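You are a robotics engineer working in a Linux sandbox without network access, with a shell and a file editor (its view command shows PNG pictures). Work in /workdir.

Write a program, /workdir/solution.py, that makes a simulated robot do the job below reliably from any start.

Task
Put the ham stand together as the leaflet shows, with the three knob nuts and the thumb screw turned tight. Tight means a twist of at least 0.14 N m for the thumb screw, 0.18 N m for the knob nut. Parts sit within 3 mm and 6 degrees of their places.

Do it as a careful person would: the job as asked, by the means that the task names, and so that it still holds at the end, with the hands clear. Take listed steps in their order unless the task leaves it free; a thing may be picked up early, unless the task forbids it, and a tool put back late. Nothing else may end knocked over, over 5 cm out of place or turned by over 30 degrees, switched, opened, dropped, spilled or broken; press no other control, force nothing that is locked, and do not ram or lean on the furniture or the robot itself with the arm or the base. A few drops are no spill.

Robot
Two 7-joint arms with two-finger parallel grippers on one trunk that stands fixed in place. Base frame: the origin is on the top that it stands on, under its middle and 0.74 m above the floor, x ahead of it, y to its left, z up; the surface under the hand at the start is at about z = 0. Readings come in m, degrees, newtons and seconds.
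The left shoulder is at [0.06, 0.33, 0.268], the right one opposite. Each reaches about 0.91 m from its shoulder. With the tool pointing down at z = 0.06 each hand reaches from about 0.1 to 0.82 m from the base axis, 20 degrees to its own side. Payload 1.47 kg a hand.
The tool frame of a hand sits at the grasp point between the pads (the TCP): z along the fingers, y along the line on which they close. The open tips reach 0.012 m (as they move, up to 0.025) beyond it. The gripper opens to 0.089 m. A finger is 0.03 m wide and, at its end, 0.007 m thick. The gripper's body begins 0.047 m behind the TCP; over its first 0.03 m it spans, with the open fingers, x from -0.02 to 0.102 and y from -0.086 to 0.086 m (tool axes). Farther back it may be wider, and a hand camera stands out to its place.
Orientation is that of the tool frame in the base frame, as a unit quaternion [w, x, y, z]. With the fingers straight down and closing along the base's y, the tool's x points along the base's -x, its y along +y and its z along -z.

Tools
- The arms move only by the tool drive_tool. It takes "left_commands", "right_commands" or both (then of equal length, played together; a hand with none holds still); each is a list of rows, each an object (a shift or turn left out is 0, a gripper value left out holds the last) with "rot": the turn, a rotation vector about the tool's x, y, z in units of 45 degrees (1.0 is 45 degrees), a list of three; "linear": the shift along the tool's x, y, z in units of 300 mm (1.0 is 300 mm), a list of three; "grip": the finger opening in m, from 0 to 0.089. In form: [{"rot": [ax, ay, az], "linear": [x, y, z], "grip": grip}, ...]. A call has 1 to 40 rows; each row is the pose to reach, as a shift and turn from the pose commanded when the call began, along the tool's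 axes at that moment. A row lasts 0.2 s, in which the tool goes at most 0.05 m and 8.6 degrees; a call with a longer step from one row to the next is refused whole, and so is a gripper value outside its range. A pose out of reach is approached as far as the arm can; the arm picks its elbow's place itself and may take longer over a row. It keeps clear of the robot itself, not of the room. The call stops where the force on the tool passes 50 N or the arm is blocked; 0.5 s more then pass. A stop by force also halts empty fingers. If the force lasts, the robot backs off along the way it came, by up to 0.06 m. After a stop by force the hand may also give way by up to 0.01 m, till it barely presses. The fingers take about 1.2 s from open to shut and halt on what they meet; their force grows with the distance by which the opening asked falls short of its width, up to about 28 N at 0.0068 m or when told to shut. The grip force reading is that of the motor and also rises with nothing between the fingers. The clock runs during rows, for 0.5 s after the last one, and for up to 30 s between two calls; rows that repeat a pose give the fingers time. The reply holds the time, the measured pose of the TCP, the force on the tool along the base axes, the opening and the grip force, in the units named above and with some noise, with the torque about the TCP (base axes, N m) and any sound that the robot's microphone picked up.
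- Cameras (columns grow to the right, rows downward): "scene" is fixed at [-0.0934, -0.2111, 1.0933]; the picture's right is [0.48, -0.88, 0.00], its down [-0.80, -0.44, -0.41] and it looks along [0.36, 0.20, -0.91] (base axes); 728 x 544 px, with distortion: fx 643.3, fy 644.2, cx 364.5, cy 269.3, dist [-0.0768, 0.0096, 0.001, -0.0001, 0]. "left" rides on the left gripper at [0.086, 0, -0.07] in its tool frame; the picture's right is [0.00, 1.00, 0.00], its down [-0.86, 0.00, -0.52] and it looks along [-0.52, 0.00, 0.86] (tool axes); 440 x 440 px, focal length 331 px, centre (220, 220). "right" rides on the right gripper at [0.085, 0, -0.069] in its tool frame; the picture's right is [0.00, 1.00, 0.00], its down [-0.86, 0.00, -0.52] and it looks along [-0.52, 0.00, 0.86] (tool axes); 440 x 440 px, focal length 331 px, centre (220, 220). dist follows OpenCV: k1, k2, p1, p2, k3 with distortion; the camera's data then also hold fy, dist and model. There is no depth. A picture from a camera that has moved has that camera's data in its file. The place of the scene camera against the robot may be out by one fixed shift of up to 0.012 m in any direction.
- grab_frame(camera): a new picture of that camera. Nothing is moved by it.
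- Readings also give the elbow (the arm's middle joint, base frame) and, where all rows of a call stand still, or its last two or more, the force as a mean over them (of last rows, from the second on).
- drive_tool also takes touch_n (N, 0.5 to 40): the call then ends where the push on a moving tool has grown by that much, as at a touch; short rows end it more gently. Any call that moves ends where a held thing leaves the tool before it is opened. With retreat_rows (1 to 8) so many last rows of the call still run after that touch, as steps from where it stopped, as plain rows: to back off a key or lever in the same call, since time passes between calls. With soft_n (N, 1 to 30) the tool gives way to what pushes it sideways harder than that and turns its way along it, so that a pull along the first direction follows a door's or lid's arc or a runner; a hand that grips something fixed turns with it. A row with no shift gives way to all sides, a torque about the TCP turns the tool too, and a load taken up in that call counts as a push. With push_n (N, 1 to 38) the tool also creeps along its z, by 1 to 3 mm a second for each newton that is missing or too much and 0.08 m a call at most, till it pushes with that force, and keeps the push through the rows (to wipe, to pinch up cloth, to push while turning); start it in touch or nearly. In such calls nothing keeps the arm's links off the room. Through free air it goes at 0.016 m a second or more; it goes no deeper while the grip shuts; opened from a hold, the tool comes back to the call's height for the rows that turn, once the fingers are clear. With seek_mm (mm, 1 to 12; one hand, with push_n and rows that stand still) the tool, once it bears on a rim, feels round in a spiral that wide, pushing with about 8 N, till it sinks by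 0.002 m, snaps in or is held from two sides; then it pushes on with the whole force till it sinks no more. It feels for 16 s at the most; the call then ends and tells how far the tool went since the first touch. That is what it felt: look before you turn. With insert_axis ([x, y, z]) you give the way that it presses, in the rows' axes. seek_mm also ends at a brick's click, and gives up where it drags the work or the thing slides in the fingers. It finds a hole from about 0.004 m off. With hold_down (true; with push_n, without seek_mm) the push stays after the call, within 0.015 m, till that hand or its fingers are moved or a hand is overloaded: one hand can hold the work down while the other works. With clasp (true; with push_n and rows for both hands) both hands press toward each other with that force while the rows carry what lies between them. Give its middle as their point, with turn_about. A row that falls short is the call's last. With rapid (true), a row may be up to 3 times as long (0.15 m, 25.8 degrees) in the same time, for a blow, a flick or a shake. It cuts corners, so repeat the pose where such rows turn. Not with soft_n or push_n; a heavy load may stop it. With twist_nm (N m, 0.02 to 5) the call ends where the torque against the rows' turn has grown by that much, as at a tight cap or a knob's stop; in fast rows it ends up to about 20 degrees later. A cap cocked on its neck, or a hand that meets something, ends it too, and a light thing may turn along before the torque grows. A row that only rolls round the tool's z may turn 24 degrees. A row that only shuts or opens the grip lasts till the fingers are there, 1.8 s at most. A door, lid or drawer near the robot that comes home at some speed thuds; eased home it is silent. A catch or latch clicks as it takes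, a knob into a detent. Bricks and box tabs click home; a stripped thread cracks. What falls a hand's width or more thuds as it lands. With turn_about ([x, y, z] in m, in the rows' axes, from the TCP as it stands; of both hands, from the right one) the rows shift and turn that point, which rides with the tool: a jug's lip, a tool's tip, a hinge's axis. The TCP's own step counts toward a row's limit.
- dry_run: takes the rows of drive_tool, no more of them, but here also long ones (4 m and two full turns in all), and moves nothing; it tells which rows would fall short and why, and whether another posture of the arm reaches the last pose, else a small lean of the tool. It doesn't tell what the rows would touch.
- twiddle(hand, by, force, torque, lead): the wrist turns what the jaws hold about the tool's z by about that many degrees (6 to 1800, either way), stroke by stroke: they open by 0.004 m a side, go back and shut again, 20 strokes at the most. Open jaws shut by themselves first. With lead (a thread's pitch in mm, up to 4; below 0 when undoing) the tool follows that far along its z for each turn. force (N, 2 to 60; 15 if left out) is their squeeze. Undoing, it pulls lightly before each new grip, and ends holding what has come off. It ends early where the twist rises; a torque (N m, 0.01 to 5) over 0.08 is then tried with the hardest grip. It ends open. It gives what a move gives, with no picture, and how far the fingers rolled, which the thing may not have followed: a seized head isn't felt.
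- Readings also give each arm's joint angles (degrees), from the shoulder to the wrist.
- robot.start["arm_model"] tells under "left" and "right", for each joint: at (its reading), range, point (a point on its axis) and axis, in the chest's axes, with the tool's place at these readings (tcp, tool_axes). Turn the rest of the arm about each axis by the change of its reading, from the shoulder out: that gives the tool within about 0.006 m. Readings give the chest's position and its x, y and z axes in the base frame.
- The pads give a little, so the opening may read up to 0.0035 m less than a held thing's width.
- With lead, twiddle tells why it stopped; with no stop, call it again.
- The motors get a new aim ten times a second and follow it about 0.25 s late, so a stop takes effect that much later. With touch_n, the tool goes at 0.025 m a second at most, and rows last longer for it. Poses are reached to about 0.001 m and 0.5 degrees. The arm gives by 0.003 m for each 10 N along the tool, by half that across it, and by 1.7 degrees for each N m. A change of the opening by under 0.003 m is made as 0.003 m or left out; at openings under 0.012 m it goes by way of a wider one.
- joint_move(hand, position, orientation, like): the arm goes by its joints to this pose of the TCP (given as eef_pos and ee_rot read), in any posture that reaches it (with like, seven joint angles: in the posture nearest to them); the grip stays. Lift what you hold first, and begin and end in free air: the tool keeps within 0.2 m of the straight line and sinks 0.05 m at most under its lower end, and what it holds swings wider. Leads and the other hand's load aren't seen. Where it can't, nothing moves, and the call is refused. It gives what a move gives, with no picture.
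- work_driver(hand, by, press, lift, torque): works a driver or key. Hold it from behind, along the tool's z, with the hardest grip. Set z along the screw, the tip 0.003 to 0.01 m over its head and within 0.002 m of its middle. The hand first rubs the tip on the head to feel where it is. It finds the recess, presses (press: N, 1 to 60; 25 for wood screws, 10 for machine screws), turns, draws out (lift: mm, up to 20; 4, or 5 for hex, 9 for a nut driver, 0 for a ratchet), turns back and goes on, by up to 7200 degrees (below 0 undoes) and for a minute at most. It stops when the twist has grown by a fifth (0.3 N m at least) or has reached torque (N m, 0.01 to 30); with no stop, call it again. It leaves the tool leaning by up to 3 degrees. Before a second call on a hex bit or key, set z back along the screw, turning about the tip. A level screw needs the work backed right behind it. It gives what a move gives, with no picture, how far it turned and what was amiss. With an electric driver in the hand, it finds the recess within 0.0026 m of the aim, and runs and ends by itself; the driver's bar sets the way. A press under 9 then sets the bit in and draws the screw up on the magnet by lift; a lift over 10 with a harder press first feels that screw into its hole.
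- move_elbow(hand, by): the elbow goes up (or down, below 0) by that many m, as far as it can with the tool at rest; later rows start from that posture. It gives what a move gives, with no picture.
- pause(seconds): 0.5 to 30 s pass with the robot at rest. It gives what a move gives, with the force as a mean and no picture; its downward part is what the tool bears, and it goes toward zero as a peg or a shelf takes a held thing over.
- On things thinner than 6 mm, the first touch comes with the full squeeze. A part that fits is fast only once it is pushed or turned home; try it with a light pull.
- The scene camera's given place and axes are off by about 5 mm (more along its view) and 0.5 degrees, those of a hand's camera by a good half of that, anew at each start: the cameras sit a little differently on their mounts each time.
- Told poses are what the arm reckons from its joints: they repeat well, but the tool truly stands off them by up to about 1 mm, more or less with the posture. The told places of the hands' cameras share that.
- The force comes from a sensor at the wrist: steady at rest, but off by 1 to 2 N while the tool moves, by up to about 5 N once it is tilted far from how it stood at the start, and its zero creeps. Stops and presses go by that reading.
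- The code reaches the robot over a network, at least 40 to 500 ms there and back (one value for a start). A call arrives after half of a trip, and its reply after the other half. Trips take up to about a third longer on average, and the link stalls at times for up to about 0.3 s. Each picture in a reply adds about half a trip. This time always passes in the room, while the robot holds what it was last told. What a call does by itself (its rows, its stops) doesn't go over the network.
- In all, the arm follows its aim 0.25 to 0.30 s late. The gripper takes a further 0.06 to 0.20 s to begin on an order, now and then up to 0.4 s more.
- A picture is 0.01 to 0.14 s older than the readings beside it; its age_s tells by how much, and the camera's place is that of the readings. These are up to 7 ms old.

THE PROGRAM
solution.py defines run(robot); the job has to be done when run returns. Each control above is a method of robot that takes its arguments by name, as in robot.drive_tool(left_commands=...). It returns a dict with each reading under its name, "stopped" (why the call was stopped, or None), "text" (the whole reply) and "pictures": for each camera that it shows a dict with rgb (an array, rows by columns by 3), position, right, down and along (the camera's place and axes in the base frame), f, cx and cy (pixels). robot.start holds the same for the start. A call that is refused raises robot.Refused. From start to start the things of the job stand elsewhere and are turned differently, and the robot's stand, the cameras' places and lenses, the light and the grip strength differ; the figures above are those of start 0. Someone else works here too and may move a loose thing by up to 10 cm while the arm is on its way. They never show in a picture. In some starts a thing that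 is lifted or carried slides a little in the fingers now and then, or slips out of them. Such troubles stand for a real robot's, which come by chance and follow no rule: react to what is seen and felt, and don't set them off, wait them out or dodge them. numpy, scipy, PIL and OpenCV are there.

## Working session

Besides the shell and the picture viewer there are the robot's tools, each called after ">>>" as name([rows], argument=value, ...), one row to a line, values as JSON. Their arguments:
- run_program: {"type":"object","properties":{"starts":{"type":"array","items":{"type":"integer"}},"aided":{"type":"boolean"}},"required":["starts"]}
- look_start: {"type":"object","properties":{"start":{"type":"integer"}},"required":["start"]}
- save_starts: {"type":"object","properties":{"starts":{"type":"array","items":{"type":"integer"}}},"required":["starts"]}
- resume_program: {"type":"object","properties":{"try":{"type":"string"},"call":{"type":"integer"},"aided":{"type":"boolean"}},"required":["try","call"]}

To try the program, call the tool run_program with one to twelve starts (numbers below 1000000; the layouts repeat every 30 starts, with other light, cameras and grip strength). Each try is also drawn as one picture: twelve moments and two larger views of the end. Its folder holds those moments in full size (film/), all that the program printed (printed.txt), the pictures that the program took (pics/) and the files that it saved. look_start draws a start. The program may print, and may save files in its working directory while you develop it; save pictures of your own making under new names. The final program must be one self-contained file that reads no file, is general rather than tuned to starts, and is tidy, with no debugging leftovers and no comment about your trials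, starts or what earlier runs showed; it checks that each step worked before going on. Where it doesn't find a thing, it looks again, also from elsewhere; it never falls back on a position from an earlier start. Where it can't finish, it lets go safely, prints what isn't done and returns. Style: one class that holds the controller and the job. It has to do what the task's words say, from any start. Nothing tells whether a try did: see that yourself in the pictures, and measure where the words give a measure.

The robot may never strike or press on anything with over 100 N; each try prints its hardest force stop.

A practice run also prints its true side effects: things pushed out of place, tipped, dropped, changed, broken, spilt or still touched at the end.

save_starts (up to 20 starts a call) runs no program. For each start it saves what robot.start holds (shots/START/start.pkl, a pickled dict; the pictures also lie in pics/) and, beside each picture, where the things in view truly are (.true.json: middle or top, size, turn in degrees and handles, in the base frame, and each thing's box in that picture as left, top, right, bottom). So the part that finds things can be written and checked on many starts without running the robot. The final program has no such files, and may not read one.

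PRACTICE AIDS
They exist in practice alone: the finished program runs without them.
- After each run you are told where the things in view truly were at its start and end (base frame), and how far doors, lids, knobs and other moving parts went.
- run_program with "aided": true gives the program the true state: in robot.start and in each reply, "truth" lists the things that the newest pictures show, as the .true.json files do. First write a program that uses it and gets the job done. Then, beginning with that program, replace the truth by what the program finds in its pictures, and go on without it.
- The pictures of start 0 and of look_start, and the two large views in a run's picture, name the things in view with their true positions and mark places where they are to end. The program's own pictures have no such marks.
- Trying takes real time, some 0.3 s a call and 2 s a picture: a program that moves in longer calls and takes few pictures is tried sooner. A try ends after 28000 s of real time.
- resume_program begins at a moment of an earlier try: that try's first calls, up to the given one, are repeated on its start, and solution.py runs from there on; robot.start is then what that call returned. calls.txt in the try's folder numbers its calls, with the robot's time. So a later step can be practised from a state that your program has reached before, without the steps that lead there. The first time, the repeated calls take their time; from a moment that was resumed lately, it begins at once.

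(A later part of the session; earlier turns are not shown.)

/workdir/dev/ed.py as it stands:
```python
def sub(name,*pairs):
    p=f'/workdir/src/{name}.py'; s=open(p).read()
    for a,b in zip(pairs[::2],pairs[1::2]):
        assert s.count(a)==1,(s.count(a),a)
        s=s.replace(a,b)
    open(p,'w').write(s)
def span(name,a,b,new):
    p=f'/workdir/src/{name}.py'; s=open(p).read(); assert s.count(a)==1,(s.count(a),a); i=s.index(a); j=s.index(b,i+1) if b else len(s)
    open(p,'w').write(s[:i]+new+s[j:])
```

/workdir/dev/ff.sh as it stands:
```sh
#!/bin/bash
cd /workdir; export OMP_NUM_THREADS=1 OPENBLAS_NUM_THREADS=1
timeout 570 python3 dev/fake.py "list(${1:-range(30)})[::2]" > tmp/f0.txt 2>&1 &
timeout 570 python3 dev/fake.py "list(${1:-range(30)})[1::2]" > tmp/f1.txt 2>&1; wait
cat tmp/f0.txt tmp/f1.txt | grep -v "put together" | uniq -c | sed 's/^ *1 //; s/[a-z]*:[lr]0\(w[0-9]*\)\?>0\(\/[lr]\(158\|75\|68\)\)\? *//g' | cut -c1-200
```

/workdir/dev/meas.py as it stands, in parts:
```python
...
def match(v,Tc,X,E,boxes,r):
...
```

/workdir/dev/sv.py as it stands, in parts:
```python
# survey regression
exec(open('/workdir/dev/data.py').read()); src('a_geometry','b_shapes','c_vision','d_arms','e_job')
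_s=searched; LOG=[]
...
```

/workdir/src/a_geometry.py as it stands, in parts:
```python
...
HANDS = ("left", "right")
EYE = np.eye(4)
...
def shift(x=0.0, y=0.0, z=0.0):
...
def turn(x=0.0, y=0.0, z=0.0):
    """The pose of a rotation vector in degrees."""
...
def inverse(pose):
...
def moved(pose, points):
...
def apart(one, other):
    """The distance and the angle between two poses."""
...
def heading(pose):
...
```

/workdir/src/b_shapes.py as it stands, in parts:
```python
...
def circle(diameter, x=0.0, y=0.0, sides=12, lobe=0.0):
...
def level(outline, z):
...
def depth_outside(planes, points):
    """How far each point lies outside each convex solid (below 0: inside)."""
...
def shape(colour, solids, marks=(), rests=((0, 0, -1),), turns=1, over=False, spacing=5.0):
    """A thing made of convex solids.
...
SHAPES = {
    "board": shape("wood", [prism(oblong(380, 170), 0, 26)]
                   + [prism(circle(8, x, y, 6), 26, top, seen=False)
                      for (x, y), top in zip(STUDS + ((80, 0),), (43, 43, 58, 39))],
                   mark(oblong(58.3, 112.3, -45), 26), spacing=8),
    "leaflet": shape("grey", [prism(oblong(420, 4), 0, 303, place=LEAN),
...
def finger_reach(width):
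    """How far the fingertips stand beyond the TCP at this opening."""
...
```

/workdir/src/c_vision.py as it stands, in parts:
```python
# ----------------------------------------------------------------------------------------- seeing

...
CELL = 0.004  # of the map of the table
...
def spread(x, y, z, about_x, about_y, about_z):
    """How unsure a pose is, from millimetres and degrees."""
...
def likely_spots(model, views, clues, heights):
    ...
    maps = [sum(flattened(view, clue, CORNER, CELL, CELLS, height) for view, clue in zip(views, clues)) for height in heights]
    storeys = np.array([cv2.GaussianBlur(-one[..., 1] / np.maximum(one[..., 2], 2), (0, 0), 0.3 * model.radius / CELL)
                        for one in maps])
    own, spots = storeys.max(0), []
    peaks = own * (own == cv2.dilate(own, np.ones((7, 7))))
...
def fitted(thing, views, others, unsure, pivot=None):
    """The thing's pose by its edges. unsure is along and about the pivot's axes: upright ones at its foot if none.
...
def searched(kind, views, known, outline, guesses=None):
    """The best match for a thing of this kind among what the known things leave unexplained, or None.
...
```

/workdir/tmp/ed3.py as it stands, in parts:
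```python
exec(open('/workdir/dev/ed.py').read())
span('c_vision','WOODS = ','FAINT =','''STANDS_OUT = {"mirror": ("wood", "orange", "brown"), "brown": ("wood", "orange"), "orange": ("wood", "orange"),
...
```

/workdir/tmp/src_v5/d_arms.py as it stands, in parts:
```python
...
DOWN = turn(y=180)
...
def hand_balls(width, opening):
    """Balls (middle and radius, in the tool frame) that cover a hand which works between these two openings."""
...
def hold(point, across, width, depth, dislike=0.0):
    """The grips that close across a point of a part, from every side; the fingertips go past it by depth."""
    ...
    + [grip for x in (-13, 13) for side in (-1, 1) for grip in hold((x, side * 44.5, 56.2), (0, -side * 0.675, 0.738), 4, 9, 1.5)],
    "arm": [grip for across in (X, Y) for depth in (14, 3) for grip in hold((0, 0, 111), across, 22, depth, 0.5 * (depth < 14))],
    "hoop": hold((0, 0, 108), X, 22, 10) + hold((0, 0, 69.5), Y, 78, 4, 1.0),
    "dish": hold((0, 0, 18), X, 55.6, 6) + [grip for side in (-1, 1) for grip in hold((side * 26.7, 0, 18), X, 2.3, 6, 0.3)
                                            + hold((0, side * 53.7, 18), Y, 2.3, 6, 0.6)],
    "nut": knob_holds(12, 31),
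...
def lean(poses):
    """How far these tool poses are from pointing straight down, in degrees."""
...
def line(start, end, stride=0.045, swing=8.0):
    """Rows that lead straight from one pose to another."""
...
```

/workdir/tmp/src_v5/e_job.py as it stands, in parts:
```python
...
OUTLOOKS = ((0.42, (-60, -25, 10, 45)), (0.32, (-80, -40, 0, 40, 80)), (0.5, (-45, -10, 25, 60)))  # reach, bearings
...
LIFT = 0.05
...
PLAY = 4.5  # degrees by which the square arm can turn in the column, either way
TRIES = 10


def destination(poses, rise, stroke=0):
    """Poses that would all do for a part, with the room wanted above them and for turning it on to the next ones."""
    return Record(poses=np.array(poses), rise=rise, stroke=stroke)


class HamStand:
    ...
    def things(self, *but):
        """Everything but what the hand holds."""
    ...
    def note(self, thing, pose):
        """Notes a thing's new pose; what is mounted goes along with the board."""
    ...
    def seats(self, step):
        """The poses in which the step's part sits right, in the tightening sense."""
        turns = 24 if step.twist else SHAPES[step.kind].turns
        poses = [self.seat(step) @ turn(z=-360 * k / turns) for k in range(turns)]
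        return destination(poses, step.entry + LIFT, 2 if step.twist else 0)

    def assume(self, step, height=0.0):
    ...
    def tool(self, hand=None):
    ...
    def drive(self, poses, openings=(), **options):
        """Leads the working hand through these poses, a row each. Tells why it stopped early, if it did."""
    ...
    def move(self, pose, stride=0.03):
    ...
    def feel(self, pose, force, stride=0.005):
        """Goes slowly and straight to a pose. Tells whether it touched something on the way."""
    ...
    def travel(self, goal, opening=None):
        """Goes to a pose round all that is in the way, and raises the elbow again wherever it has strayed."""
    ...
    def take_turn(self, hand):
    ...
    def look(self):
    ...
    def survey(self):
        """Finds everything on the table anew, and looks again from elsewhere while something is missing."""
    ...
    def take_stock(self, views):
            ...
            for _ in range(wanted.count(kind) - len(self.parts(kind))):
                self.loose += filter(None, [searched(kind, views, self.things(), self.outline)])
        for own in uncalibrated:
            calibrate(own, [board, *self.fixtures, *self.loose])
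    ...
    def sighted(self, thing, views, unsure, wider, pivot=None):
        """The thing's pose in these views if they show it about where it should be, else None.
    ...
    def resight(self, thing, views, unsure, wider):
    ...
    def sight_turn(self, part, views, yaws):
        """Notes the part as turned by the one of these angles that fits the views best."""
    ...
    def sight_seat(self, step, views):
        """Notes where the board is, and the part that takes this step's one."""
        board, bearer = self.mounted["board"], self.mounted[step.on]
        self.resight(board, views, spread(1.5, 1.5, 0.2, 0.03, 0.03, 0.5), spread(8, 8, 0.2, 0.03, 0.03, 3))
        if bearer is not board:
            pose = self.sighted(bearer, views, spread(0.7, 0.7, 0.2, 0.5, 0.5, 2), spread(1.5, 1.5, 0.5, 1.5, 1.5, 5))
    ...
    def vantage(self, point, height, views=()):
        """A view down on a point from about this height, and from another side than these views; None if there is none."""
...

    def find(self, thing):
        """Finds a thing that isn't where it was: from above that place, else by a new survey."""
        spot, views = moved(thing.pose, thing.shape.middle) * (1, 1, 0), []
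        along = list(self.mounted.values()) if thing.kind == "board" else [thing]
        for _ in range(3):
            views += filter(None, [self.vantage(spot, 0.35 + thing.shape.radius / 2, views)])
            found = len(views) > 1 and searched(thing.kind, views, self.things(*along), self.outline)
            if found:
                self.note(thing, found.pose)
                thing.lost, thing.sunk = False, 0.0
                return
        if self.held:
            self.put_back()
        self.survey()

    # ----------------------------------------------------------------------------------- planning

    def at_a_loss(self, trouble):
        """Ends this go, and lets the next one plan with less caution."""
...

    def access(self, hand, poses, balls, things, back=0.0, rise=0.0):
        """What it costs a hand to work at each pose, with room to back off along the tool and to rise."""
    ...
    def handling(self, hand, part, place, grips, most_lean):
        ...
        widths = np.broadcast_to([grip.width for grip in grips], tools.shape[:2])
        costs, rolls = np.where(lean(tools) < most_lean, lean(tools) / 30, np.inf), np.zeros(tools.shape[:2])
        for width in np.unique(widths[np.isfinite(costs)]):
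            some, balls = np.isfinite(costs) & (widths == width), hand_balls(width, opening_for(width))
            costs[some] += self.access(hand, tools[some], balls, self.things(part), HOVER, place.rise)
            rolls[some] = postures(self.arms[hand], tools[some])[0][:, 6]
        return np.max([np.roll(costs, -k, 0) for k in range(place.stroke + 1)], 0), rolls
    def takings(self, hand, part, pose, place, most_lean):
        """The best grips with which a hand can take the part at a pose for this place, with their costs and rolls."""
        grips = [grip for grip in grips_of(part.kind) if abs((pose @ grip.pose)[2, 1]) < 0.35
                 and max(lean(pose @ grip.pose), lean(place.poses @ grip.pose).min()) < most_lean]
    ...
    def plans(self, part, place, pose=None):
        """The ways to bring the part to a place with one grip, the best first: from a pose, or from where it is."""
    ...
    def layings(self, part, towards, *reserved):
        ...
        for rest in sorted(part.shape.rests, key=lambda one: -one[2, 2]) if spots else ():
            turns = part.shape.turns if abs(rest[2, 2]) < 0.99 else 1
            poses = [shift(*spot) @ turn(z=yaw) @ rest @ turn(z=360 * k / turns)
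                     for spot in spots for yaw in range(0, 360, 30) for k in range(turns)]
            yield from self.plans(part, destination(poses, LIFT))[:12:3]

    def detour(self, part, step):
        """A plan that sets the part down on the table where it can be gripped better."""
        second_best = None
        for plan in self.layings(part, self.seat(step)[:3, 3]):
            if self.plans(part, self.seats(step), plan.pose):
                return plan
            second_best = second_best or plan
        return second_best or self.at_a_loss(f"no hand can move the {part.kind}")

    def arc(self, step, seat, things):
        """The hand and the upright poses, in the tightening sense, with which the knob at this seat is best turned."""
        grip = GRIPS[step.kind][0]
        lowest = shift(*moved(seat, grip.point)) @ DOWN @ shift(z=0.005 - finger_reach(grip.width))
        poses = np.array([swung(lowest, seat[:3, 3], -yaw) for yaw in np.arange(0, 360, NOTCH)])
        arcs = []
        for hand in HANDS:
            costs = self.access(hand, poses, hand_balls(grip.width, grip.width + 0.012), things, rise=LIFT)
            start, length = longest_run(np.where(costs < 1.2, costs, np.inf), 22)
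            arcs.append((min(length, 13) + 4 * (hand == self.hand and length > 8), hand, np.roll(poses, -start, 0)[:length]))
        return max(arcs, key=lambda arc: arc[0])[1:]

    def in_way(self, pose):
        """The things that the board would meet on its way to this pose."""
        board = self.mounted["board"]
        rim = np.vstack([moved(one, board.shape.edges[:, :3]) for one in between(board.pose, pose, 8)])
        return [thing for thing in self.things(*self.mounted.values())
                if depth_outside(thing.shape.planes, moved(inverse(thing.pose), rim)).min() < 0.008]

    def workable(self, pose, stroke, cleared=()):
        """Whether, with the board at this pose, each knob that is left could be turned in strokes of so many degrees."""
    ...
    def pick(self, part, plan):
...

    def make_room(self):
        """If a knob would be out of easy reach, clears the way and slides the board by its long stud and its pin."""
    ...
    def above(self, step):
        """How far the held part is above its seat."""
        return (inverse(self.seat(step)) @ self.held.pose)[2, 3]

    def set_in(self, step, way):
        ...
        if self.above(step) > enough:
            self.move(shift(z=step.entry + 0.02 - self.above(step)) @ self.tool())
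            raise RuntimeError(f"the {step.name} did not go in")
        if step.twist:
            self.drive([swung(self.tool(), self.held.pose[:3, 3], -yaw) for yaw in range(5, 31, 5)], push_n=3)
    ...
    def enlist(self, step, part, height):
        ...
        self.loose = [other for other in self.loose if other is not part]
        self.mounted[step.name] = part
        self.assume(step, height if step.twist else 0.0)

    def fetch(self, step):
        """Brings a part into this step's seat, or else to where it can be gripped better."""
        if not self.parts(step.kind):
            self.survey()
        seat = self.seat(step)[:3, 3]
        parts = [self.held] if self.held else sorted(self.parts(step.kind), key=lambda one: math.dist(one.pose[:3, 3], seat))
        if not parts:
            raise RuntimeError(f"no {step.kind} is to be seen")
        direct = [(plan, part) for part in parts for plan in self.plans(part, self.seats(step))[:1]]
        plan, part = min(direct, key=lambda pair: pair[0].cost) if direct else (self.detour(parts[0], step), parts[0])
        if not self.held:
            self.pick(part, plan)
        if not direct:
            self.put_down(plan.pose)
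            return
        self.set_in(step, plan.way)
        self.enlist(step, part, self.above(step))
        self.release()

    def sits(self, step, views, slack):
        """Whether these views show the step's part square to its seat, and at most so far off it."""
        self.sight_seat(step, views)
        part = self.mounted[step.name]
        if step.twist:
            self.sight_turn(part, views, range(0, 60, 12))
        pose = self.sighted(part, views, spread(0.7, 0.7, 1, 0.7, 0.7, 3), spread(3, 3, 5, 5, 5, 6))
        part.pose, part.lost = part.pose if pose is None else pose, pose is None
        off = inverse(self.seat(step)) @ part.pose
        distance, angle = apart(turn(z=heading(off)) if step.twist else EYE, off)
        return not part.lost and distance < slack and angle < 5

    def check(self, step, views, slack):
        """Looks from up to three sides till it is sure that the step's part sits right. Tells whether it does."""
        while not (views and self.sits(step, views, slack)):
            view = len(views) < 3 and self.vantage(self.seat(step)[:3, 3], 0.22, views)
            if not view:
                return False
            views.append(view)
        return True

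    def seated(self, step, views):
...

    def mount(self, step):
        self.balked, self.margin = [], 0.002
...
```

```bash
cd /workdir; export OMP_NUM_THREADS=1 OPENBLAS_NUM_THREADS=1; cat > tmp/ed4.py <<'E'
exec(open('/workdir/dev/ed.py').read())
sub('c_vision','''    storeys = np.array([cv2.GaussianBlur(-one[..., 1] / np.maximum(one[..., 2], 2), (0, 0), 0.3 * model.radius / CELL)
                        for one in maps])
''','''    storeys = np.array([sum(weight * cv2.GaussianBlur(-one[..., 1] / np.maximum(one[..., 2], 2), (0, 0), size * model.radius / CELL)
                            for size, weight in ((0.3, 1.0), (1.0, -0.8))) for one in maps])
''')
E
python3 tmp/ed4.py; (timeout 570 python3 dev/sv.py "range(0,len(SURVEYS),2)" > tmp/o0.txt 2>&1 & timeout 570 python3 dev/sv.py "range(1,len(SURVEYS),2)" > tmp/o1.txt 2>&1; wait); sort -n tmp/o0.txt tmp/o1.txt | grep -v "True.* 10$"; (timeout 560 python3 dev/dr5.py "range(0,71,2)" > tmp/o0.txt 2>&1 & timeout 560 python3 dev/dr5.py "range(1,71,2)" > tmp/o1.txt 2>&1; wait); sort -n tmp/o0.txt tmp/o1.txt | grep -v " OK \|None . .s BAD"; awk '/STEP drip/{f=1} f' runs/020_start137/dbg.txt | grep -vE "^[0-9]+ (pic|[0-9]+s (drive|joint) (travel|move))" | grep -v "STEP\|above" | sed 's/ T \[.*\] w/ w/; s/, / /g; s/ j \[.*\]//' | cut -c1-130 | grep -v "fit [0-9]* board" | tail -42
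```

```text
28 True 10s 4.5 10 arm e5 tilt0/0 yaw-0
36 nut 38 3 7s BAD - | s0.70 sh0.65 L489 d1 t9
58 arm None 3 5s none - | s0.34 sh-0.04 L551 d999 t0
61 nut 0 2 6s BAD - | s0.64 sh0.59 L342 d3 t55
68 nut 180 2 5s BAD s0.74 sh0.30 L329 | s0.68 sh0.58 L257 d15 t158
355 812s drive fingers<set_in r 1  [290.5 -29.7 111.5] y-178.9 F [-0.61 0.45 0.19] w 0.0 21.1  
-- DROP dish hover
!! TROUBLE slipped (on purpose)
   fit 106 dish  0.57/0.76 L571 [3.4 -7.3 10.3] 5.6d err [1.4 2.3 3.0] yaw1 tilt 4/0
   misfit drip dish [6.5 3.5 10.3] -3.6 False
   fit 108 dish  0.67/0.87 L1510 [-3.4 -2.0 -4.6] 4.2d err [-0.4 0.2 -1.0] yaw0 tilt 0/0
   misfit drip dish [9.3 -0.2 5.7] -3.7 False
   fit 110 dish  0.84/0.84 L2274 [0.0 0.2 0.1] 0.3d err [-0.6 0.4 -0.7] yaw0 tilt 0/0
   misfit drip dish [9.1 -0.1 5.8] -3.7 False
-- grasp dish right lean 0 > 0 w 0.0023
   fit 111 dish  0.84/0.84 L940 [0.4 -0.5 -0.2] 0.1d err [-0.2 -0.1 -0.9] yaw0 tilt 0/0
   fit 112 dish  0.80/0.82 L796 [0.3 0.1 -0.2] 0.2d err [0.1 -0.1 -1.0] yaw0 tilt 0/0
370 848s drive feel<grasp r 8 {'touch_n': 6} [344.6 -15.8 61.4] y87.1 F [-0.7 0.7 0.2] w 0.0189 0.1  
371 850s drive fingers<grasp r 1  [344.6 -15.9 61.3] y87.1 F [-0.6 0.67 0.11] w 0.0027 23.2  
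372 851s drive feel<pick r 3 {'touch_n': 12} [344.5 -16.3 67.5] y87.1 F [-0.7 0.6 -0.8] w 0.0027 23.2  
   fit 113 dish held 0.77/0.78 L1017 [0.5 -2.2 -2.0] 1.1d err [0.2 -2.1 -2.8] yaw0 tilt 1/0
   fit 115 dish held 0.88/0.88 L1010 [0.0 -0.4 -0.6] 0.0d err [0.7 -2.1 -3.9] yaw0 tilt 0/1
379 861s drive feel<set_in r 8 {'touch_n': 6} [344.9 0.2 60.9] y91.1 F [-1.5 0.0 2.7] w 0.0027 23.6  
380 862s drive feel<set_in r 7 {'touch_n': 6} [345.1 0.2 60.7] y91.2 F [-0.8 0.0 0.3] w 0.0027 22.5 stopped in row 4 (right hand):
381 880s drive set_in r 3 {'push_n': 10 'seek_mm': 3} [344.2 -0.7 56.6] y91.9 F [-1.17 -0.23 7.08] w 0.0027 23.6}
382 882s drive fingers<release r 1  [343.7 -0.9 56.5] y91.9 F [-0.66 0.71 0.08] w 0.0141 0.0  
   fit 118 dish  0.76/0.86 L916 [-0.8 1.2 2.2] 6.7d err [-0.2 0.2 -0.9] yaw-0 tilt 7/6
   misfit drip dish [-2.6 -0.9 2.2] 0.7 False
   fit 120 dish  0.81/0.81 L1780 [0.1 0.9 0.6] 0.7d err [-0.1 0.6 -0.1] yaw0 tilt 7/6
   misfit drip dish [-3.4 -0.7 2.9] 1.1 False
   fit 122 dish  0.81/0.81 L2383 [-0.1 0.3 -0.0] 0.1d err [-0.2 0.6 -0.3] yaw0 tilt 7/6
   misfit drip dish [-3.7 -0.8 2.9] 1.2 False
!! TROUBLE the drip dish does not sit right
-- grasp dish right lean 7 > 0 w 0.0023
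   fit 123 dish  0.77/0.81 L1105 [0.6 0.0 -0.0] 0.2d err [0.4 0.6 -0.3] yaw0 tilt 7/6
   fit 124 dish  0.73/0.79 L1016 [0.0 0.6 0.1] 0.1d err [0.4 1.2 -0.2] yaw0 tilt 7/6
396 913s drive feel<grasp r 9 {'touch_n': 6} [344.0 -1.1 59.3] y92.7 F [-0.6 0.7 0.1] w 0.018 0.1  
397 915s drive fingers<grasp r 1  [343.9 -1.1 59.1] y92.7 F [-0.6 0.76 0.03] w 0.0027 23.2  
398 916s drive feel<pick r 3 {'touch_n': 12} [343.9 -1.0 65.0] y92.7 F [-0.7 0.7 -0.8] w 0.0027 23.0  
   fit 125 dish held 0.59/0.67 L960 [0.5 -4.8 -3.4] 2.3d err [0.1 -2.6 -3.4] yaw0 tilt 2/0
   fit 127 dish held 0.78/0.78 L970 [0.0 0.3 -0.1] 0.4d err [0.3 -3.1 -3.4] yaw0 tilt 1/2
405 926s drive feel<set_in r 8 {'touch_n': 6} [344.6 0.9 61.1] y90.8 F [-0.6 0.8 1.4] w 0.0027 23.2  
406 928s drive feel<set_in r 6 {'touch_n': 6} [344.8 1.1 60.8] y91.0 F [-1.2 0.1 0.9] w 0.0027 22.7 stopped in row 5 (right hand):
407 929s drive fingers<release r 1  [345.0 1.1 60.8] y91.0 F [-0.61 0.71 0.01] w 0.0141 0.1  
   fit 130 dish  0.74/0.79 L881 [0.3 0.3 -0.4] 1.9d err [0.3 -0.5 -3.5] yaw-0 tilt 2/6
   misfit drip dish [-0.6 0.1 -0.4] -0.4 True
END 949.5 wall 3123
```

```bash
cd /workdir; export OMP_NUM_THREADS=1 OPENBLAS_NUM_THREADS=1; grep -hE "grasp dish|dish held" runs/01[5-8]_*/dbg.txt runs/020_*/dbg.txt | grep -A2 "grasp" | grep -v "^--$" | sed 's/, / /g; s/-- grasp dish/G/; s/   fit [0-9]* dish held//; s/00000*4//' | awk '/^G/{g=$0;next}{print g" |"$0}' | cut -c1-130; python3 dev/fv.py 3 260 2 020_start137:113:pn 020_start137:130:n 020_start137:125:pf 020_start137:122:n
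```

```text
G right lean 0 > 0 w 0.0023 | 0.81/0.82 L1242 [0.6 -0.3 0.1] 0.4d err [0.6 0.4 -0.5] yaw-0 tilt 0/0
G right lean 0 > 0 w 0.0023 | 0.84/0.84 L1240 [0.1 0.1 -0.2] 0.2d err [1.1 0.5 -0.7] yaw-0 tilt 0/0
G right lean 0 > 0 w 0.0023 | 0.28/0.59 L1140 NONE
G right lean 0 > 0 w 0.0023 | 0.76/0.76 L1137 [-0.2 0.1 -0.7] 0.4d err [-0.8 0.2 -1.5] yaw-0 tilt 1/0
G right lean 0 > 0 w 0.0023 | 0.79/0.79 L1194 [0.2 -0.5 0.7] 0.5d err [-0.9 -0.7 -0.5] yaw-0 tilt 1/0
G right lean 0 > 0 w 0.0023 | 0.75/0.75 L983 [-0.2 0.6 0.3] 0.7d err [-0.7 1.7 -1.6] yaw1 tilt 0/1
G right lean 0 > 0 w 0.0023 | 0.83/0.86 L983 [-0.1 0.0 -0.2] 0.3d err [-0.6 1.6 -2.0] yaw1 tilt 0/1
G left lean 0 > 0 w 0.0023 | 0.82/0.82 L1525 [0.0 0.0 -0.2] 0.8d err [-1.0 0.3 -1.3] yaw-0 tilt 1/0
G left lean 0 > 0 w 0.0023 | 0.84/0.84 L1523 [-0.1 0.0 -0.2] 0.0d err [-1.1 -0.0 -1.4] yaw0 tilt 0/1
G right lean 0 > 0 w 0.0023 | 0.10/0.09 L1201 NONE
G right lean 0 > 0 w 0.0023 | 0.76/0.79 L1272 [-0.1 -0.4 0.0] 1.0d err [0.7 0.1 -0.5] yaw-0 tilt 1/0
G right lean 0 > 0 w 0.0023 | 0.82/0.82 L1366 [-0.0 -0.1 0.1] 0.3d err [0.1 -0.6 -0.4] yaw-1 tilt 0/1
G right lean 0 > 0 w 0.0023 | 0.79/0.79 L1212 [-0.6 0.1 -0.5] 0.3d err [-1.4 0.2 -1.5] yaw-0 tilt 0/0
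G right lean 0 > 0 w 0.0023 | 0.31/0.76 L1081 [-0.3 -0.6 -12.4] 2.4d err [-0.2 -0.8 1.8] yaw1 tilt 2/0
G left lean 0 > 0 w 0.0556 | 0.80/0.80 L1452 [0.1 -0.0 0.1] 0.4d err [0.3 1.0 -1.1] yaw0 tilt 0/0
G right lean 0 > 0 w 0.0023 | 0.77/0.77 L1318 [0.7 -0.0 0.1] 0.7d err [1.2 -0.2 -0.8] yaw-0 tilt 0/0
G right lean 0 > 0 w 0.0023 | 0.83/0.83 L1299 [0.1 0.1 -0.3] 0.2d err [0.5 0.1 -1.6] yaw-0 tilt 0/0
G right lean 8 > 0 w 0.0556 | 0.37/0.57 L1531 NONE
G left lean 1 > 0 w 0.0023 | 0.79/0.80 L1314 [0.2 0.5 -0.7] 0.5d err [0.2 1.1 -1.2] yaw0 tilt 0/0
G left lean 1 > 0 w 0.0023 | 0.84/0.85 L1314 [0.1 -0.0 0.1] 0.1d err [-0.1 0.6 -0.6] yaw0 tilt 0/0
G right lean 0 > 0 w 0.0023 | 0.77/0.78 L1017 [0.5 -2.2 -2.0] 1.1d err [0.2 -2.1 -2.8] yaw0 tilt 1/0
G right lean 0 > 0 w 0.0023 | 0.88/0.88 L1010 [0.0 -0.4 -0.6] 0.0d err [0.7 -2.1 -3.9] yaw0 tilt 0/1
G right lean 7 > 0 w 0.0023 | 0.59/0.67 L960 [0.5 -4.8 -3.4] 2.3d err [0.1 -2.6 -3.4] yaw0 tilt 2/0
G right lean 7 > 0 w 0.0023 | 0.78/0.78 L970 [0.0 0.3 -0.1] 0.4d err [0.3 -3.1 -3.4] yaw0 tilt 1/2
G right lean 0 > 0 w 0.0556 | 0.75/0.75 L1488 [-0.1 0.1 -0.0] 0.2d err [0.0 0.3 0.0] yaw0 tilt 0/0
G right lean 0 > 0 w 0.0023 | 0.75/0.76 L1248 [-0.3 -0.4 0.4] 0.8d err [-0.6 0.8 0.3] yaw0 tilt 1/0
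G right lean 0 > 0 w 0.0023 | 0.77/0.78 L1340 [-0.1 -0.1 -0.1] 0.4d err [-0.9 0.6 0.7] yaw0 tilt 0/0
G right lean 0 > 0 w 0.0023 | 0.73/0.73 L1429 [-0.0 0.1 -0.2] 0.3d err [0.8 -1.2 -0.4] yaw-0 tilt 1/0
G right lean 0 > 0 w 0.0023 | 0.77/0.77 L1418 [-0.0 -0.1 0.1] 0.2d err [0.7 -1.0 -1.5] yaw-0 tilt 1/0
G right lean 0 > 0 w 0.0023 | 0.67/0.71 L952 [0.9 -1.4 -1.3] 1.3d 
G right lean 0 > 0 w 0.0023 | 0.89/0.87 L977 [-0.3 -0.2 -0.0] 0.3d 
G right lean 1 > 0 w 0.0556 | 0.35/0.45 L1428 NONE
G right lean 7 > 0 w 0.0023 | 0.81/0.80 L1389 [-0.3 -0.1 -0.2] 0.2d err [-0.4 0.4 -1.2] yaw0 tilt 0/0
G right lean 7 > 0 w 0.0023 | 0.81/0.82 L1517 [-0.1 0.1 -0.3] 0.3d err [-0.4 0.6 -1.5] yaw0 tilt 0/0
```

View /workdir/tmp/a.png

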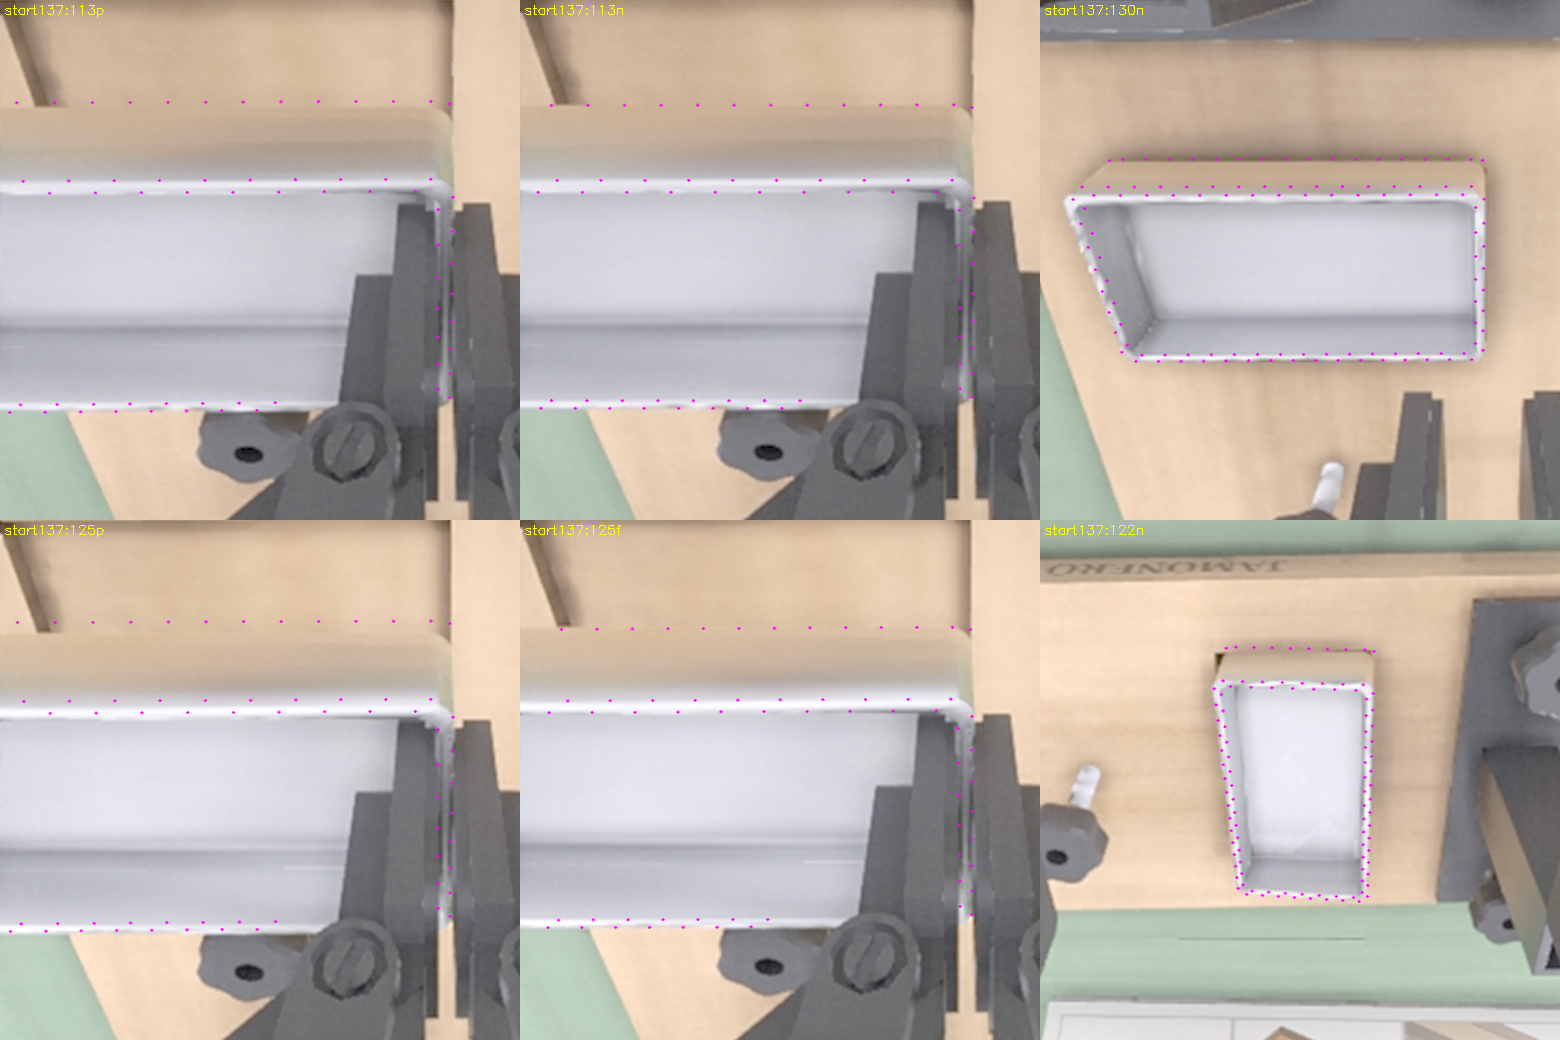

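```bash
cd /workdir; grep -hE "misfit" runs/01[5-8]_*/dbg.txt runs/020_*/dbg.txt | python3 -c "
import sys,re,collections,numpy as np
D=collections.defaultdict(list)
for l in sys.stdin:
    m=re.match(r'\s*misfit (.*) (\[.*\]) (\S+) (\w+)',l)
    if not m: continue
    D[m[1].replace('first ','').replace('second ','')].append(eval(m[2])+[float(m[3]),m[4]=='True'])
for k,v in D.items():
    v=np.array(v); t=v[v[:,4]>0]
    if 'nut' in k or 'screw' in k: t=t[t[:,2]<3]
    print(k,len(v),'false',int((v[:,4]==0).sum()),'xy max %.1f'%np.hypot(t[:,0],t[:,1]).max(),'z',np.percentile(t[:,2],[0,10,50,90,100]).round(1),'yaw',np.abs(t[:,3]).max())
"; grep -hE "misfit" runs/01[5-8]_*/dbg.txt runs/020_*/dbg.txt | grep False | cut -c1-70 | head -40 | tr '\n' ';' | sed 's/   misfit//g; s/, / /g; s/False//g'
```

```text
column 41 false 17 xy max 1.4 z [-0.8 -0.6 -0.4  0.3  1. ] yaw 0.4
knob nut 104 false 15 xy max 1.7 z [-0.4  0.4  0.8  1.5  2.1] yaw 173.8
cradle block 27 false 9 xy max 1.8 z [-0.1 -0.1  0.2  0.6  0.8] yaw 0.7
third knob nut 55 false 6 xy max 0.9 z [-0.9 -0.4  0.6  0.8  1.1] yaw 174.1
swivel cradle 26 false 9 xy max 1.5 z [-1.1 -0.9 -0.6 -0.3 -0.1] yaw 2.7
square arm 28 false 12 xy max 0.4 z [-1.3 -0.4 -0.2  0.4  0.7] yaw 0.6
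hoop 17 false 6 xy max 0.4 z [-0.8 -0.7 -0.3  0.5  0.6] yaw 0.6
thumb screw 17 false 1 xy max 0.8 z [0.5 0.8 1.5 1.8 1.9] yaw 179.9
drip dish 67 false 51 xy max 1.9 z [-1.3 -1.1 -0.5  0.1  1.8] yaw 1.4
 thumb screw [3.5 -0.0 1.6] 148.5 ; column [1.4 2.5 2.4] 0.1 ; column [1.3 1.4 2.4] -0.1 ; first knob nut [0.0 0.0 8.4] 86.8 ; first knob nut [-0.0 0.0 8.4] 86.8 ; first knob nut [0.0 0.0 8.4] 86.8 ; column [0.0 -0.0 0.0] 0.0 ; column [0.0 0.0 0.0] 0.0 ; column [0.0 0.0 -0.0] 0.0 ; swivel cradle [-0.2 -0.8 -0.0] -1.1 ; swivel cradle [-0.2 -0.8 -0.2] -1.1 ; swivel cradle [-0.3 -0.7 0.3] -1.0 ; drip dish [-0.0 0.0 0.0] 0.0 ; drip dish [0.0 0.0 0.0] -0.0 ; drip dish [0.0 0.0 0.0] -0.0 ; drip dish [-0.0 -0.0 -0.0] 0.0 ; drip dish [-0.0 -0.0 -0.0] 0.0 ; drip dish [-0.0 -0.0 -0.0] -0.0 ; drip dish [-0.0 -0.0 0.0] 0.0 ; drip dish [-0.0 0.0 0.0] -0.0 ; drip dish [0.0 0.0 0.0] -0.0 ; drip dish [-2.1 2.8 -11.2] 3.1 ; drip dish [-2.0 3.0 -11.4] 3.1 ; drip dish [-1.8 3.1 -11.7] 3.3 ; drip dish [-2.7 -1.6 -6.3] 3.7 ; drip dish [-2.8 -2.1 -6.3] 3.3 ; drip dish [-2.7 -2.4 -6.3] 3.1 ; square arm [-0.2 -0.9 -0.1] 0.1 ; square arm [-0.1 -0.2 -0.4] 0.2 ; square arm [-0.1 -0.2 -0.3] 0.2 ; drip dish [9.0 -0.4 1.3] -0.2 ; drip dish [10.0 -0.8 2.8] -0.2 ; drip dish [10.8 -0.7 3.7] -0.4 ; drip dish [-4.5 8.5 5.0] -1.8 ; drip dish [-4.2 7.9 5.6] -2.1 ; drip dish [-4.4 7.9 5.7] -2.2 ; first knob nut [0.0 -0.0 8.4] -170.9 ; first knob nut [0.0 -0.0 8.4] -134.9 ; first knob nut [-0.0 -0.0 8.4] -134.9 ; third knob nut [0.0 -0.0 8.4] -150.1 ;
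```

```bash
cd /workdir; export OMP_NUM_THREADS=1 OPENBLAS_NUM_THREADS=1; cat > tmp/ed5.py <<'E'
exec(open('/workdir/dev/ed.py').read())
sub('d_arms','''    "arm": [grip for across in (X, Y) for depth in (14, 3) for grip in hold((0, 0, 111), across, 22, depth, 0.5 * (depth < 14))],''',
'''    "arm": [grip for z in (111, 14) for across in (X, Y) for depth in (14, 3)
            for grip in hold((0, 0, z), across, 22, depth, 0.5 * (depth < 14))],''','Y, 2.3, 6, 0.6)]','Y, 2.3, 6, 2.0)]')
sub('e_job','''def destination(poses, rise, stroke=0):
    """Poses that would all do for a part, with the room wanted above them and for turning it on to the next ones."""
    return Record(poses=np.array(poses), rise=rise, stroke=stroke)
''','''def destination(poses, rise, stroke=0, watched=None):
    """Poses that would all do for a part, with the room wanted above them and for turning it on to the next ones.

    watched is a point that the hand's camera has to see from there.
    """
    return Record(poses=np.array(poses), rise=rise, stroke=stroke, watched=watched)
''',
'''        turns = 24 if step.twist else SHAPES[step.kind].turns
        poses = [self.seat(step) @ turn(z=-360 * k / turns) for k in range(turns)]
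        return destination(poses, step.entry + LIFT, 2 if step.twist else 0)
''','''        ways = [turn(z=-yaw) for yaw in range(0, 360, 15)] if step.twist else SHAPES[step.kind].twins
        return destination(self.seat(step) @ ways, step.entry + LIFT, 2 if step.twist else 0, self.seat(step)[:, 3])
''',
'''                self.loose += filter(None, [searched(kind, views, self.things(), self.outline)])
''','''                found = searched(kind, views, self.things(), self.outline)
                if not found and len(views) > 2 * len(OUTLOOKS[0][1]):
                    found = searched(kind, views, self.things(), self.outline, [])
                self.loose += filter(None, [found])
''',
'''        self.resight(board, views, spread(1.5, 1.5, 0.2, 0.03, 0.03, 0.5), spread(8, 8, 0.2, 0.03, 0.03, 3))
''','''        unsure = spread(1.5, 1.5, 0.2, 0.03, 0.03, 0.5)
        if fitted(board, views, self.things(), unsure).length > 250:
            self.resight(board, views, unsure, spread(8, 8, 0.2, 0.03, 0.03, 3))
''',
'''np.zeros(tools.shape[:2])
        for width''','''np.zeros(tools.shape[:2])
        if place.watched is not None:
            sights = inverse(tools @ self.cameras[hand].mount) @ place.watched
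            costs[np.abs(sights[..., :2]).max(2) > 0.6 * sights[..., 2]] = np.inf
        for width''',
'[2, 1]) < 0.35','[2, 1]) < 0.7',
'''            turns = part.shape.turns if abs(rest[2, 2]) < 0.99 else 1
            poses = [shift(*spot) @ turn(z=yaw) @ rest @ turn(z=360 * k / turns)
                     for spot in spots for yaw in range(0, 360, 30) for k in range(turns)]
''','''            ways = {tuple(np.round(way[2, :3], 2)): way for way in rest @ part.shape.twins}.values()
            poses = [shift(*spot) @ turn(z=yaw) @ way for spot in spots for yaw in range(0, 360, 30) for way in ways]
''',
'''        return (inverse(self.seat(step)) @ self.held.pose)[2, 3]
''','''        middle = self.held.shape.middle
        return moved(inverse(self.seat(step)) @ self.held.pose, middle)[2] - middle[2]
''',
'''            self.move(shift(z=step.entry + 0.02 - self.above(step)) @ self.tool())
''','''            self.move(shift(z=step.entry + 0.02 - self.above(step)) @ self.tool())
            self.balked.append((self.hand, target(0.0)))
''')
span('e_job','    def find(self, thing)','    # ------------------------------------------------------------------','''    def find(self, thing):
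        """Finds a thing that isn't where it was: from round about that place, else by a new survey."""
        spot, views = moved(thing.pose, thing.shape.middle) * (1, 1, 0), []
        along, guesses = (self.mounted.values(), None) if thing.kind == "board" else ([thing], [thing.pose])
        for height in (0.27, 0.42):
            for _ in range(3):
                views += filter(None, [self.vantage(spot, height + thing.shape.radius / 2, views)])
            found = views and searched(thing.kind, views, self.things(*along), self.outline, guesses)
            if found:
                self.note(thing, found.pose)
                thing.sunk *= math.dist(moved(thing.pose, thing.shape.middle)[:2], spot[:2]) < 0.01
                thing.lost = False
                return
        if self.held:
            self.put_back()
        self.survey()

''')
span('e_job','    def at_a_loss','    def access','''    def dare_more(self):
        self.balked, self.margin = [], max(self.margin - 0.002, -0.004)

    def at_a_loss(self, trouble):
        """Ends this go, and lets the next one plan with less caution."""
        self.dare_more()
        raise RuntimeError(trouble)

''')
span('e_job','    def detour','    def arc','''    def detour(self, part, step):
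        """A plan that sets the part down on the table where it can be gripped better; None if no hand can lift it."""
        second_best = None
        for plan in self.layings(part, self.seat(step)[:3, 3]):
            if self.plans(part, self.seats(step), plan.pose):
                return plan
            second_best = second_best or plan
        self.dare_more()
        return second_best

    def way_out(self, part):
        """The level shift that gives the part most room and brings it nearest to easy reach; None if it is hemmed in."""
        def room(step):
            points = moved(part.pose, part.shape.edges[:, :3]) + step
            return min(depth_outside(thing.shape.planes, moved(inverse(thing.pose), points[points[:, 2] > floor])).min()
                       for thing in self.things(part))

        def worth(step):
            spot = middle[:2] + step[:2]
            reach = min(abs(math.dist(spot, arm.shoulder[:2]) - 0.47) for arm in self.arms.values())
            edge = cv2.pointPolygonTest(self.outline.astype(np.float32), spot.tolist(), True) - part.shape.radius
            return min(room(step), 0.04) + min(edge, 0.05) - 0.3 * reach

        middle, floor = moved(part.pose, part.shape.middle), moved(part.pose, part.shape.corners)[:, 2].min() + 0.006
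        steps = [step for step in level(circle(140, sides=16), 0)
                 if min(room(share * step) for share in (0.25, 0.5, 0.75, 1)) > min(room(0.0), 0.0) - 0.002]
        return max(steps, key=worth, default=None)

''')
sub('e_job','''    def make_room(self):''','''    def drag(self, part):
        """Draws a part that no grip fits out of its corner, or tips it over, with the shut fingertips on its top."""
        step = self.way_out(part)
        if step is None:
            raise RuntimeError(f"the {part.kind} is hemmed in")
        top = shift(*moved(part.pose, part.shape.middle)[:2], moved(part.pose, part.shape.corners)[:, 2].max())
        poses = np.array([top @ turn(z=yaw) @ turn(y=slant) @ DOWN @ shift(z=-finger_reach(0.0))
                          for yaw in range(0, 360, 20) for slant in (0, 20, 40)])
        costs = {hand: lean(poses) / 30 + sum(self.access(hand, tools, hand_balls(0.0, 0.0), self.things(part), rise=LIFT)
                                              for tools in (poses, shift(*step) @ poses)) for hand in HANDS}
        hand = min(costs, key=lambda one: costs[one].min())
        if not np.isfinite(costs[hand].min()):
            raise RuntimeError(f"no hand can reach the {part.kind}")
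        pose = poses[costs[hand].argmin()]
        self.take_turn(hand)
        self.travel(shift(z=0.02) @ pose, 0.0)
        part.lost = True
        self.feel(shift(z=0.004 - top[2, 3]) @ pose, 3)
        self.drive(line(self.tool(), shift(*step) @ self.tool(), 0.005), push_n=5)
        self.move(shift(*step) @ shift(z=LIFT) @ pose)

    def make_room(self):''')
span('e_job','    def fetch(self','    def mount(','''    def fetch(self, step):
        """Brings a part into this step's seat, or else to where it can be gripped better."""
        if not self.parts(step.kind):
            self.survey()
        seat = self.seat(step)[:3, 3]
        parts = [self.held] if self.held else sorted(self.parts(step.kind), key=lambda one: math.dist(one.pose[:3, 3], seat))
        if not parts:
            raise RuntimeError(f"no {step.kind} is to be seen")
        direct = [(plan, part) for part in parts for plan in self.plans(part, self.seats(step))[:1]]
        plan, part = min(direct, key=lambda pair: pair[0].cost) if direct else (self.detour(parts[0], step), parts[0])
        if not plan:
            if self.held:
                self.put_back()
            elif self.margin < -0.001:
                self.drag(part)
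            return
        if not self.held:
            self.pick(part, plan)
        if not direct:
            self.put_down(plan.pose)
            return
        self.set_in(step, plan.way)
        self.enlist(step, part, self.above(step))
        self.release()
        if not self.seated(step, [self.look()]):
            self.balked.append((plan.hand, plan.pose @ plan.grip.pose))
            raise RuntimeError(f"the {step.name} does not sit right")

    def sits(self, step, views, slack):
        """Whether these views show the step's part square to its seat, and at most so far above it."""
        self.sight_seat(step, views)
        part = self.mounted[step.name]
        if step.twist:
            self.sight_turn(part, views, range(0, 60, 12))
        pose = self.sighted(part, views, spread(0.7, 0.7, 1, 0.7, 0.7, 3), spread(3, 3, 5, 5, 5, 6))
        if pose is None:
            return False
        part.pose, off = pose, inverse(self.seat(step)) @ pose
        angle = apart(turn(z=heading(off)) if step.twist else EYE, off)[1]
        return math.hypot(*off[:2, 3]) < 0.0026 and -0.003 < off[2, 3] < slack and angle < 5

    def check(self, step, views, slack):
        """Looks from up to three sides till it is sure that the step's part sits right. Tells whether it does."""
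        least = 1 if step.twist and views else 2
        while not (len(views) >= least and self.sits(step, views, slack)):
            view = len(views) < 3 and self.vantage(self.seat(step)[:3, 3], 0.22, views)
            if not view:
                return False
            views.append(view)
        return True

    def seated(self, step, views):
        """Whether the step's part is in its seat, tight or not. If it isn't, it counts as loose and has to be found."""
        if self.check(step, views, step.entry + 0.002 if step.twist else 0.002):
            return True
        part = self.mounted.pop(step.name)
        part.sunk, part.lost = step.entry, True
        self.loose.append(part)
        return False

    def get_ready(self, step):
        """Finds what has gone astray, which may have dropped into this step's seat, and makes room for the work."""
        if "board" not in self.mounted:
            self.survey()
        if self.held and self.held.kind != step.kind:
            self.put_back()
        if self.mounted["board"].lost:
            self.find(self.mounted["board"])
        for part in self.parts(step.kind):
            if part.lost and step.name not in self.mounted and math.dist(part.pose[:2, 3], self.seat(step)[:2, 3]) < 0.03:
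                self.enlist(step, part, 0.7 * step.entry)
        if step.name in self.mounted:
            self.seated(step, [])
        while lost := [part for part in self.loose if part.lost]:
            self.find(lost[0])
        if not self.held and "cradle block" not in self.mounted:
            self.make_room()

    def advance(self, step):
        """One go at a step, from however things stand. Tells whether the step is done."""
        self.get_ready(step)
        if step.name not in self.mounted:
            self.fetch(step)
        if step.name not in self.mounted:
            return False
        if step.twist:
            self.screw_down(step)
            if not self.check(step, [self.look()], 0.003):
                raise RuntimeError(f"the {step.name} is tight but not down on its seat")
        self.done.add(step.name)
        return True

''')
sub('e_job','''        self.mounted[step.name] = part
''','''        self.mounted[step.name], part.lost = part, False
''','TRIES = 10','TRIES = 14')
E
python3 tmp/ed5.py; dev/ff.sh
```

```text
Traceback (most recent call last):
  File "/workdir/dev/fake.py", line 62, in <module>
    t=time.time(); f=Fake(n); f.work(); print(n,f'{f.t:.0f}s cpu{time.time()-t:.0f}',' '.join(f.ev),flush=True)
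                              ~~~~~~^^
  File "/workdir/src/e_job.py", line 805, in work
    left = list(itertools.dropwhile(self.mount, STEPS))
  File "/workdir/src/e_job.py", line 795, in mount
    if self.advance(step):
       ~~~~~~~~~~~~^^^^^^
  File "/workdir/src/e_job.py", line 781, in advance
    self.fetch(step)
    ~~~~~~~~~~^^^^^^
  File "/workdir/src/e_job.py", line 720, in fetch
    self.set_in(step, plan.way)
    ~~~~~~~~~~~^^^^^^^^^^^^^^^^
  File "/workdir/dev/fake.py", line 55, in set_in
    s.ev[-1]+=f">{lean(s.seats(step).poses[way]@s.held.grip.pose):.0f}"; super().set_in(step,way); s.note(s.held,s.seats(step).poses[way]); s.held.grip.pose=inverse(s.held.pose)@s.tool()
                                                                         ~~~~~~~~~~~~~~^^^^^^^^^^
  File "/workdir/src/e_job.py", line 605, in set_in
    self.sight_seat(step, views)
    ~~~~~~~~~~~~~~~^^^^^^^^^^^^^
  File "/workdir/src/e_job.py", line 296, in sight_seat
    if fitted(board, views, self.things(), unsure).length > 250:
       ~~~~~~^^^^^^^^^^^^^^^^^^^^^^^^^^^^^^^^^^^^^
  File "/workdir/src/c_vision.py", line 297, in fitted
    stray = (unsure[:3].max() + 0.5 * unsure[3:].max() * thing.shape.radius) * views[0].focal / nearest
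                                                                               ^^^^^^^^^^^^^^
AttributeError: 'types.SimpleNamespace' object has no attribute 'focal'
Traceback (most recent call last):
  File "/workdir/dev/fake.py", line 62, in <module>
    t=time.time(); f=Fake(n); f.work(); print(n,f'{f.t:.0f}s cpu{time.time()-t:.0f}',' '.join(f.ev),flush=True)
                              ~~~~~~^^
  File "/workdir/src/e_job.py", line 805, in work
    left = list(itertools.dropwhile(self.mount, STEPS))
  File "/workdir/src/e_job.py", line 795, in mount
    if self.advance(step):
       ~~~~~~~~~~~~^^^^^^
  File "/workdir/src/e_job.py", line 781, in advance
    self.fetch(step)
    ~~~~~~~~~~^^^^^^
  File "/workdir/src/e_job.py", line 720, in fetch
    self.set_in(step, plan.way)
    ~~~~~~~~~~~^^^^^^^^^^^^^^^^
  File "/workdir/dev/fake.py", line 55, in set_in
    s.ev[-1]+=f">{lean(s.seats(step).poses[way]@s.held.grip.pose):.0f}"; super().set_in(step,way); s.note(s.held,s.seats(step).poses[way]); s.held.grip.pose=inverse(s.held.pose)@s.tool()
                                                                         ~~~~~~~~~~~~~~^^^^^^^^^^
  File "/workdir/src/e_job.py", line 605, in set_in
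    self.sight_seat(step, views)
    ~~~~~~~~~~~~~~~^^^^^^^^^^^^^
  File "/workdir/src/e_job.py", line 296, in sight_seat
    if fitted(board, views, self.things(), unsure).length > 250:
       ~~~~~~^^^^^^^^^^^^^^^^^^^^^^^^^^^^^^^^^^^^^
  File "/workdir/src/c_vision.py", line 297, in fitted
    stray = (unsure[:3].max() + 0.5 * unsure[3:].max() * thing.shape.radius) * views[0].focal / nearest
                                                                               ^^^^^^^^^^^^^^
AttributeError: 'types.SimpleNamespace' object has no attribute 'focal'
```

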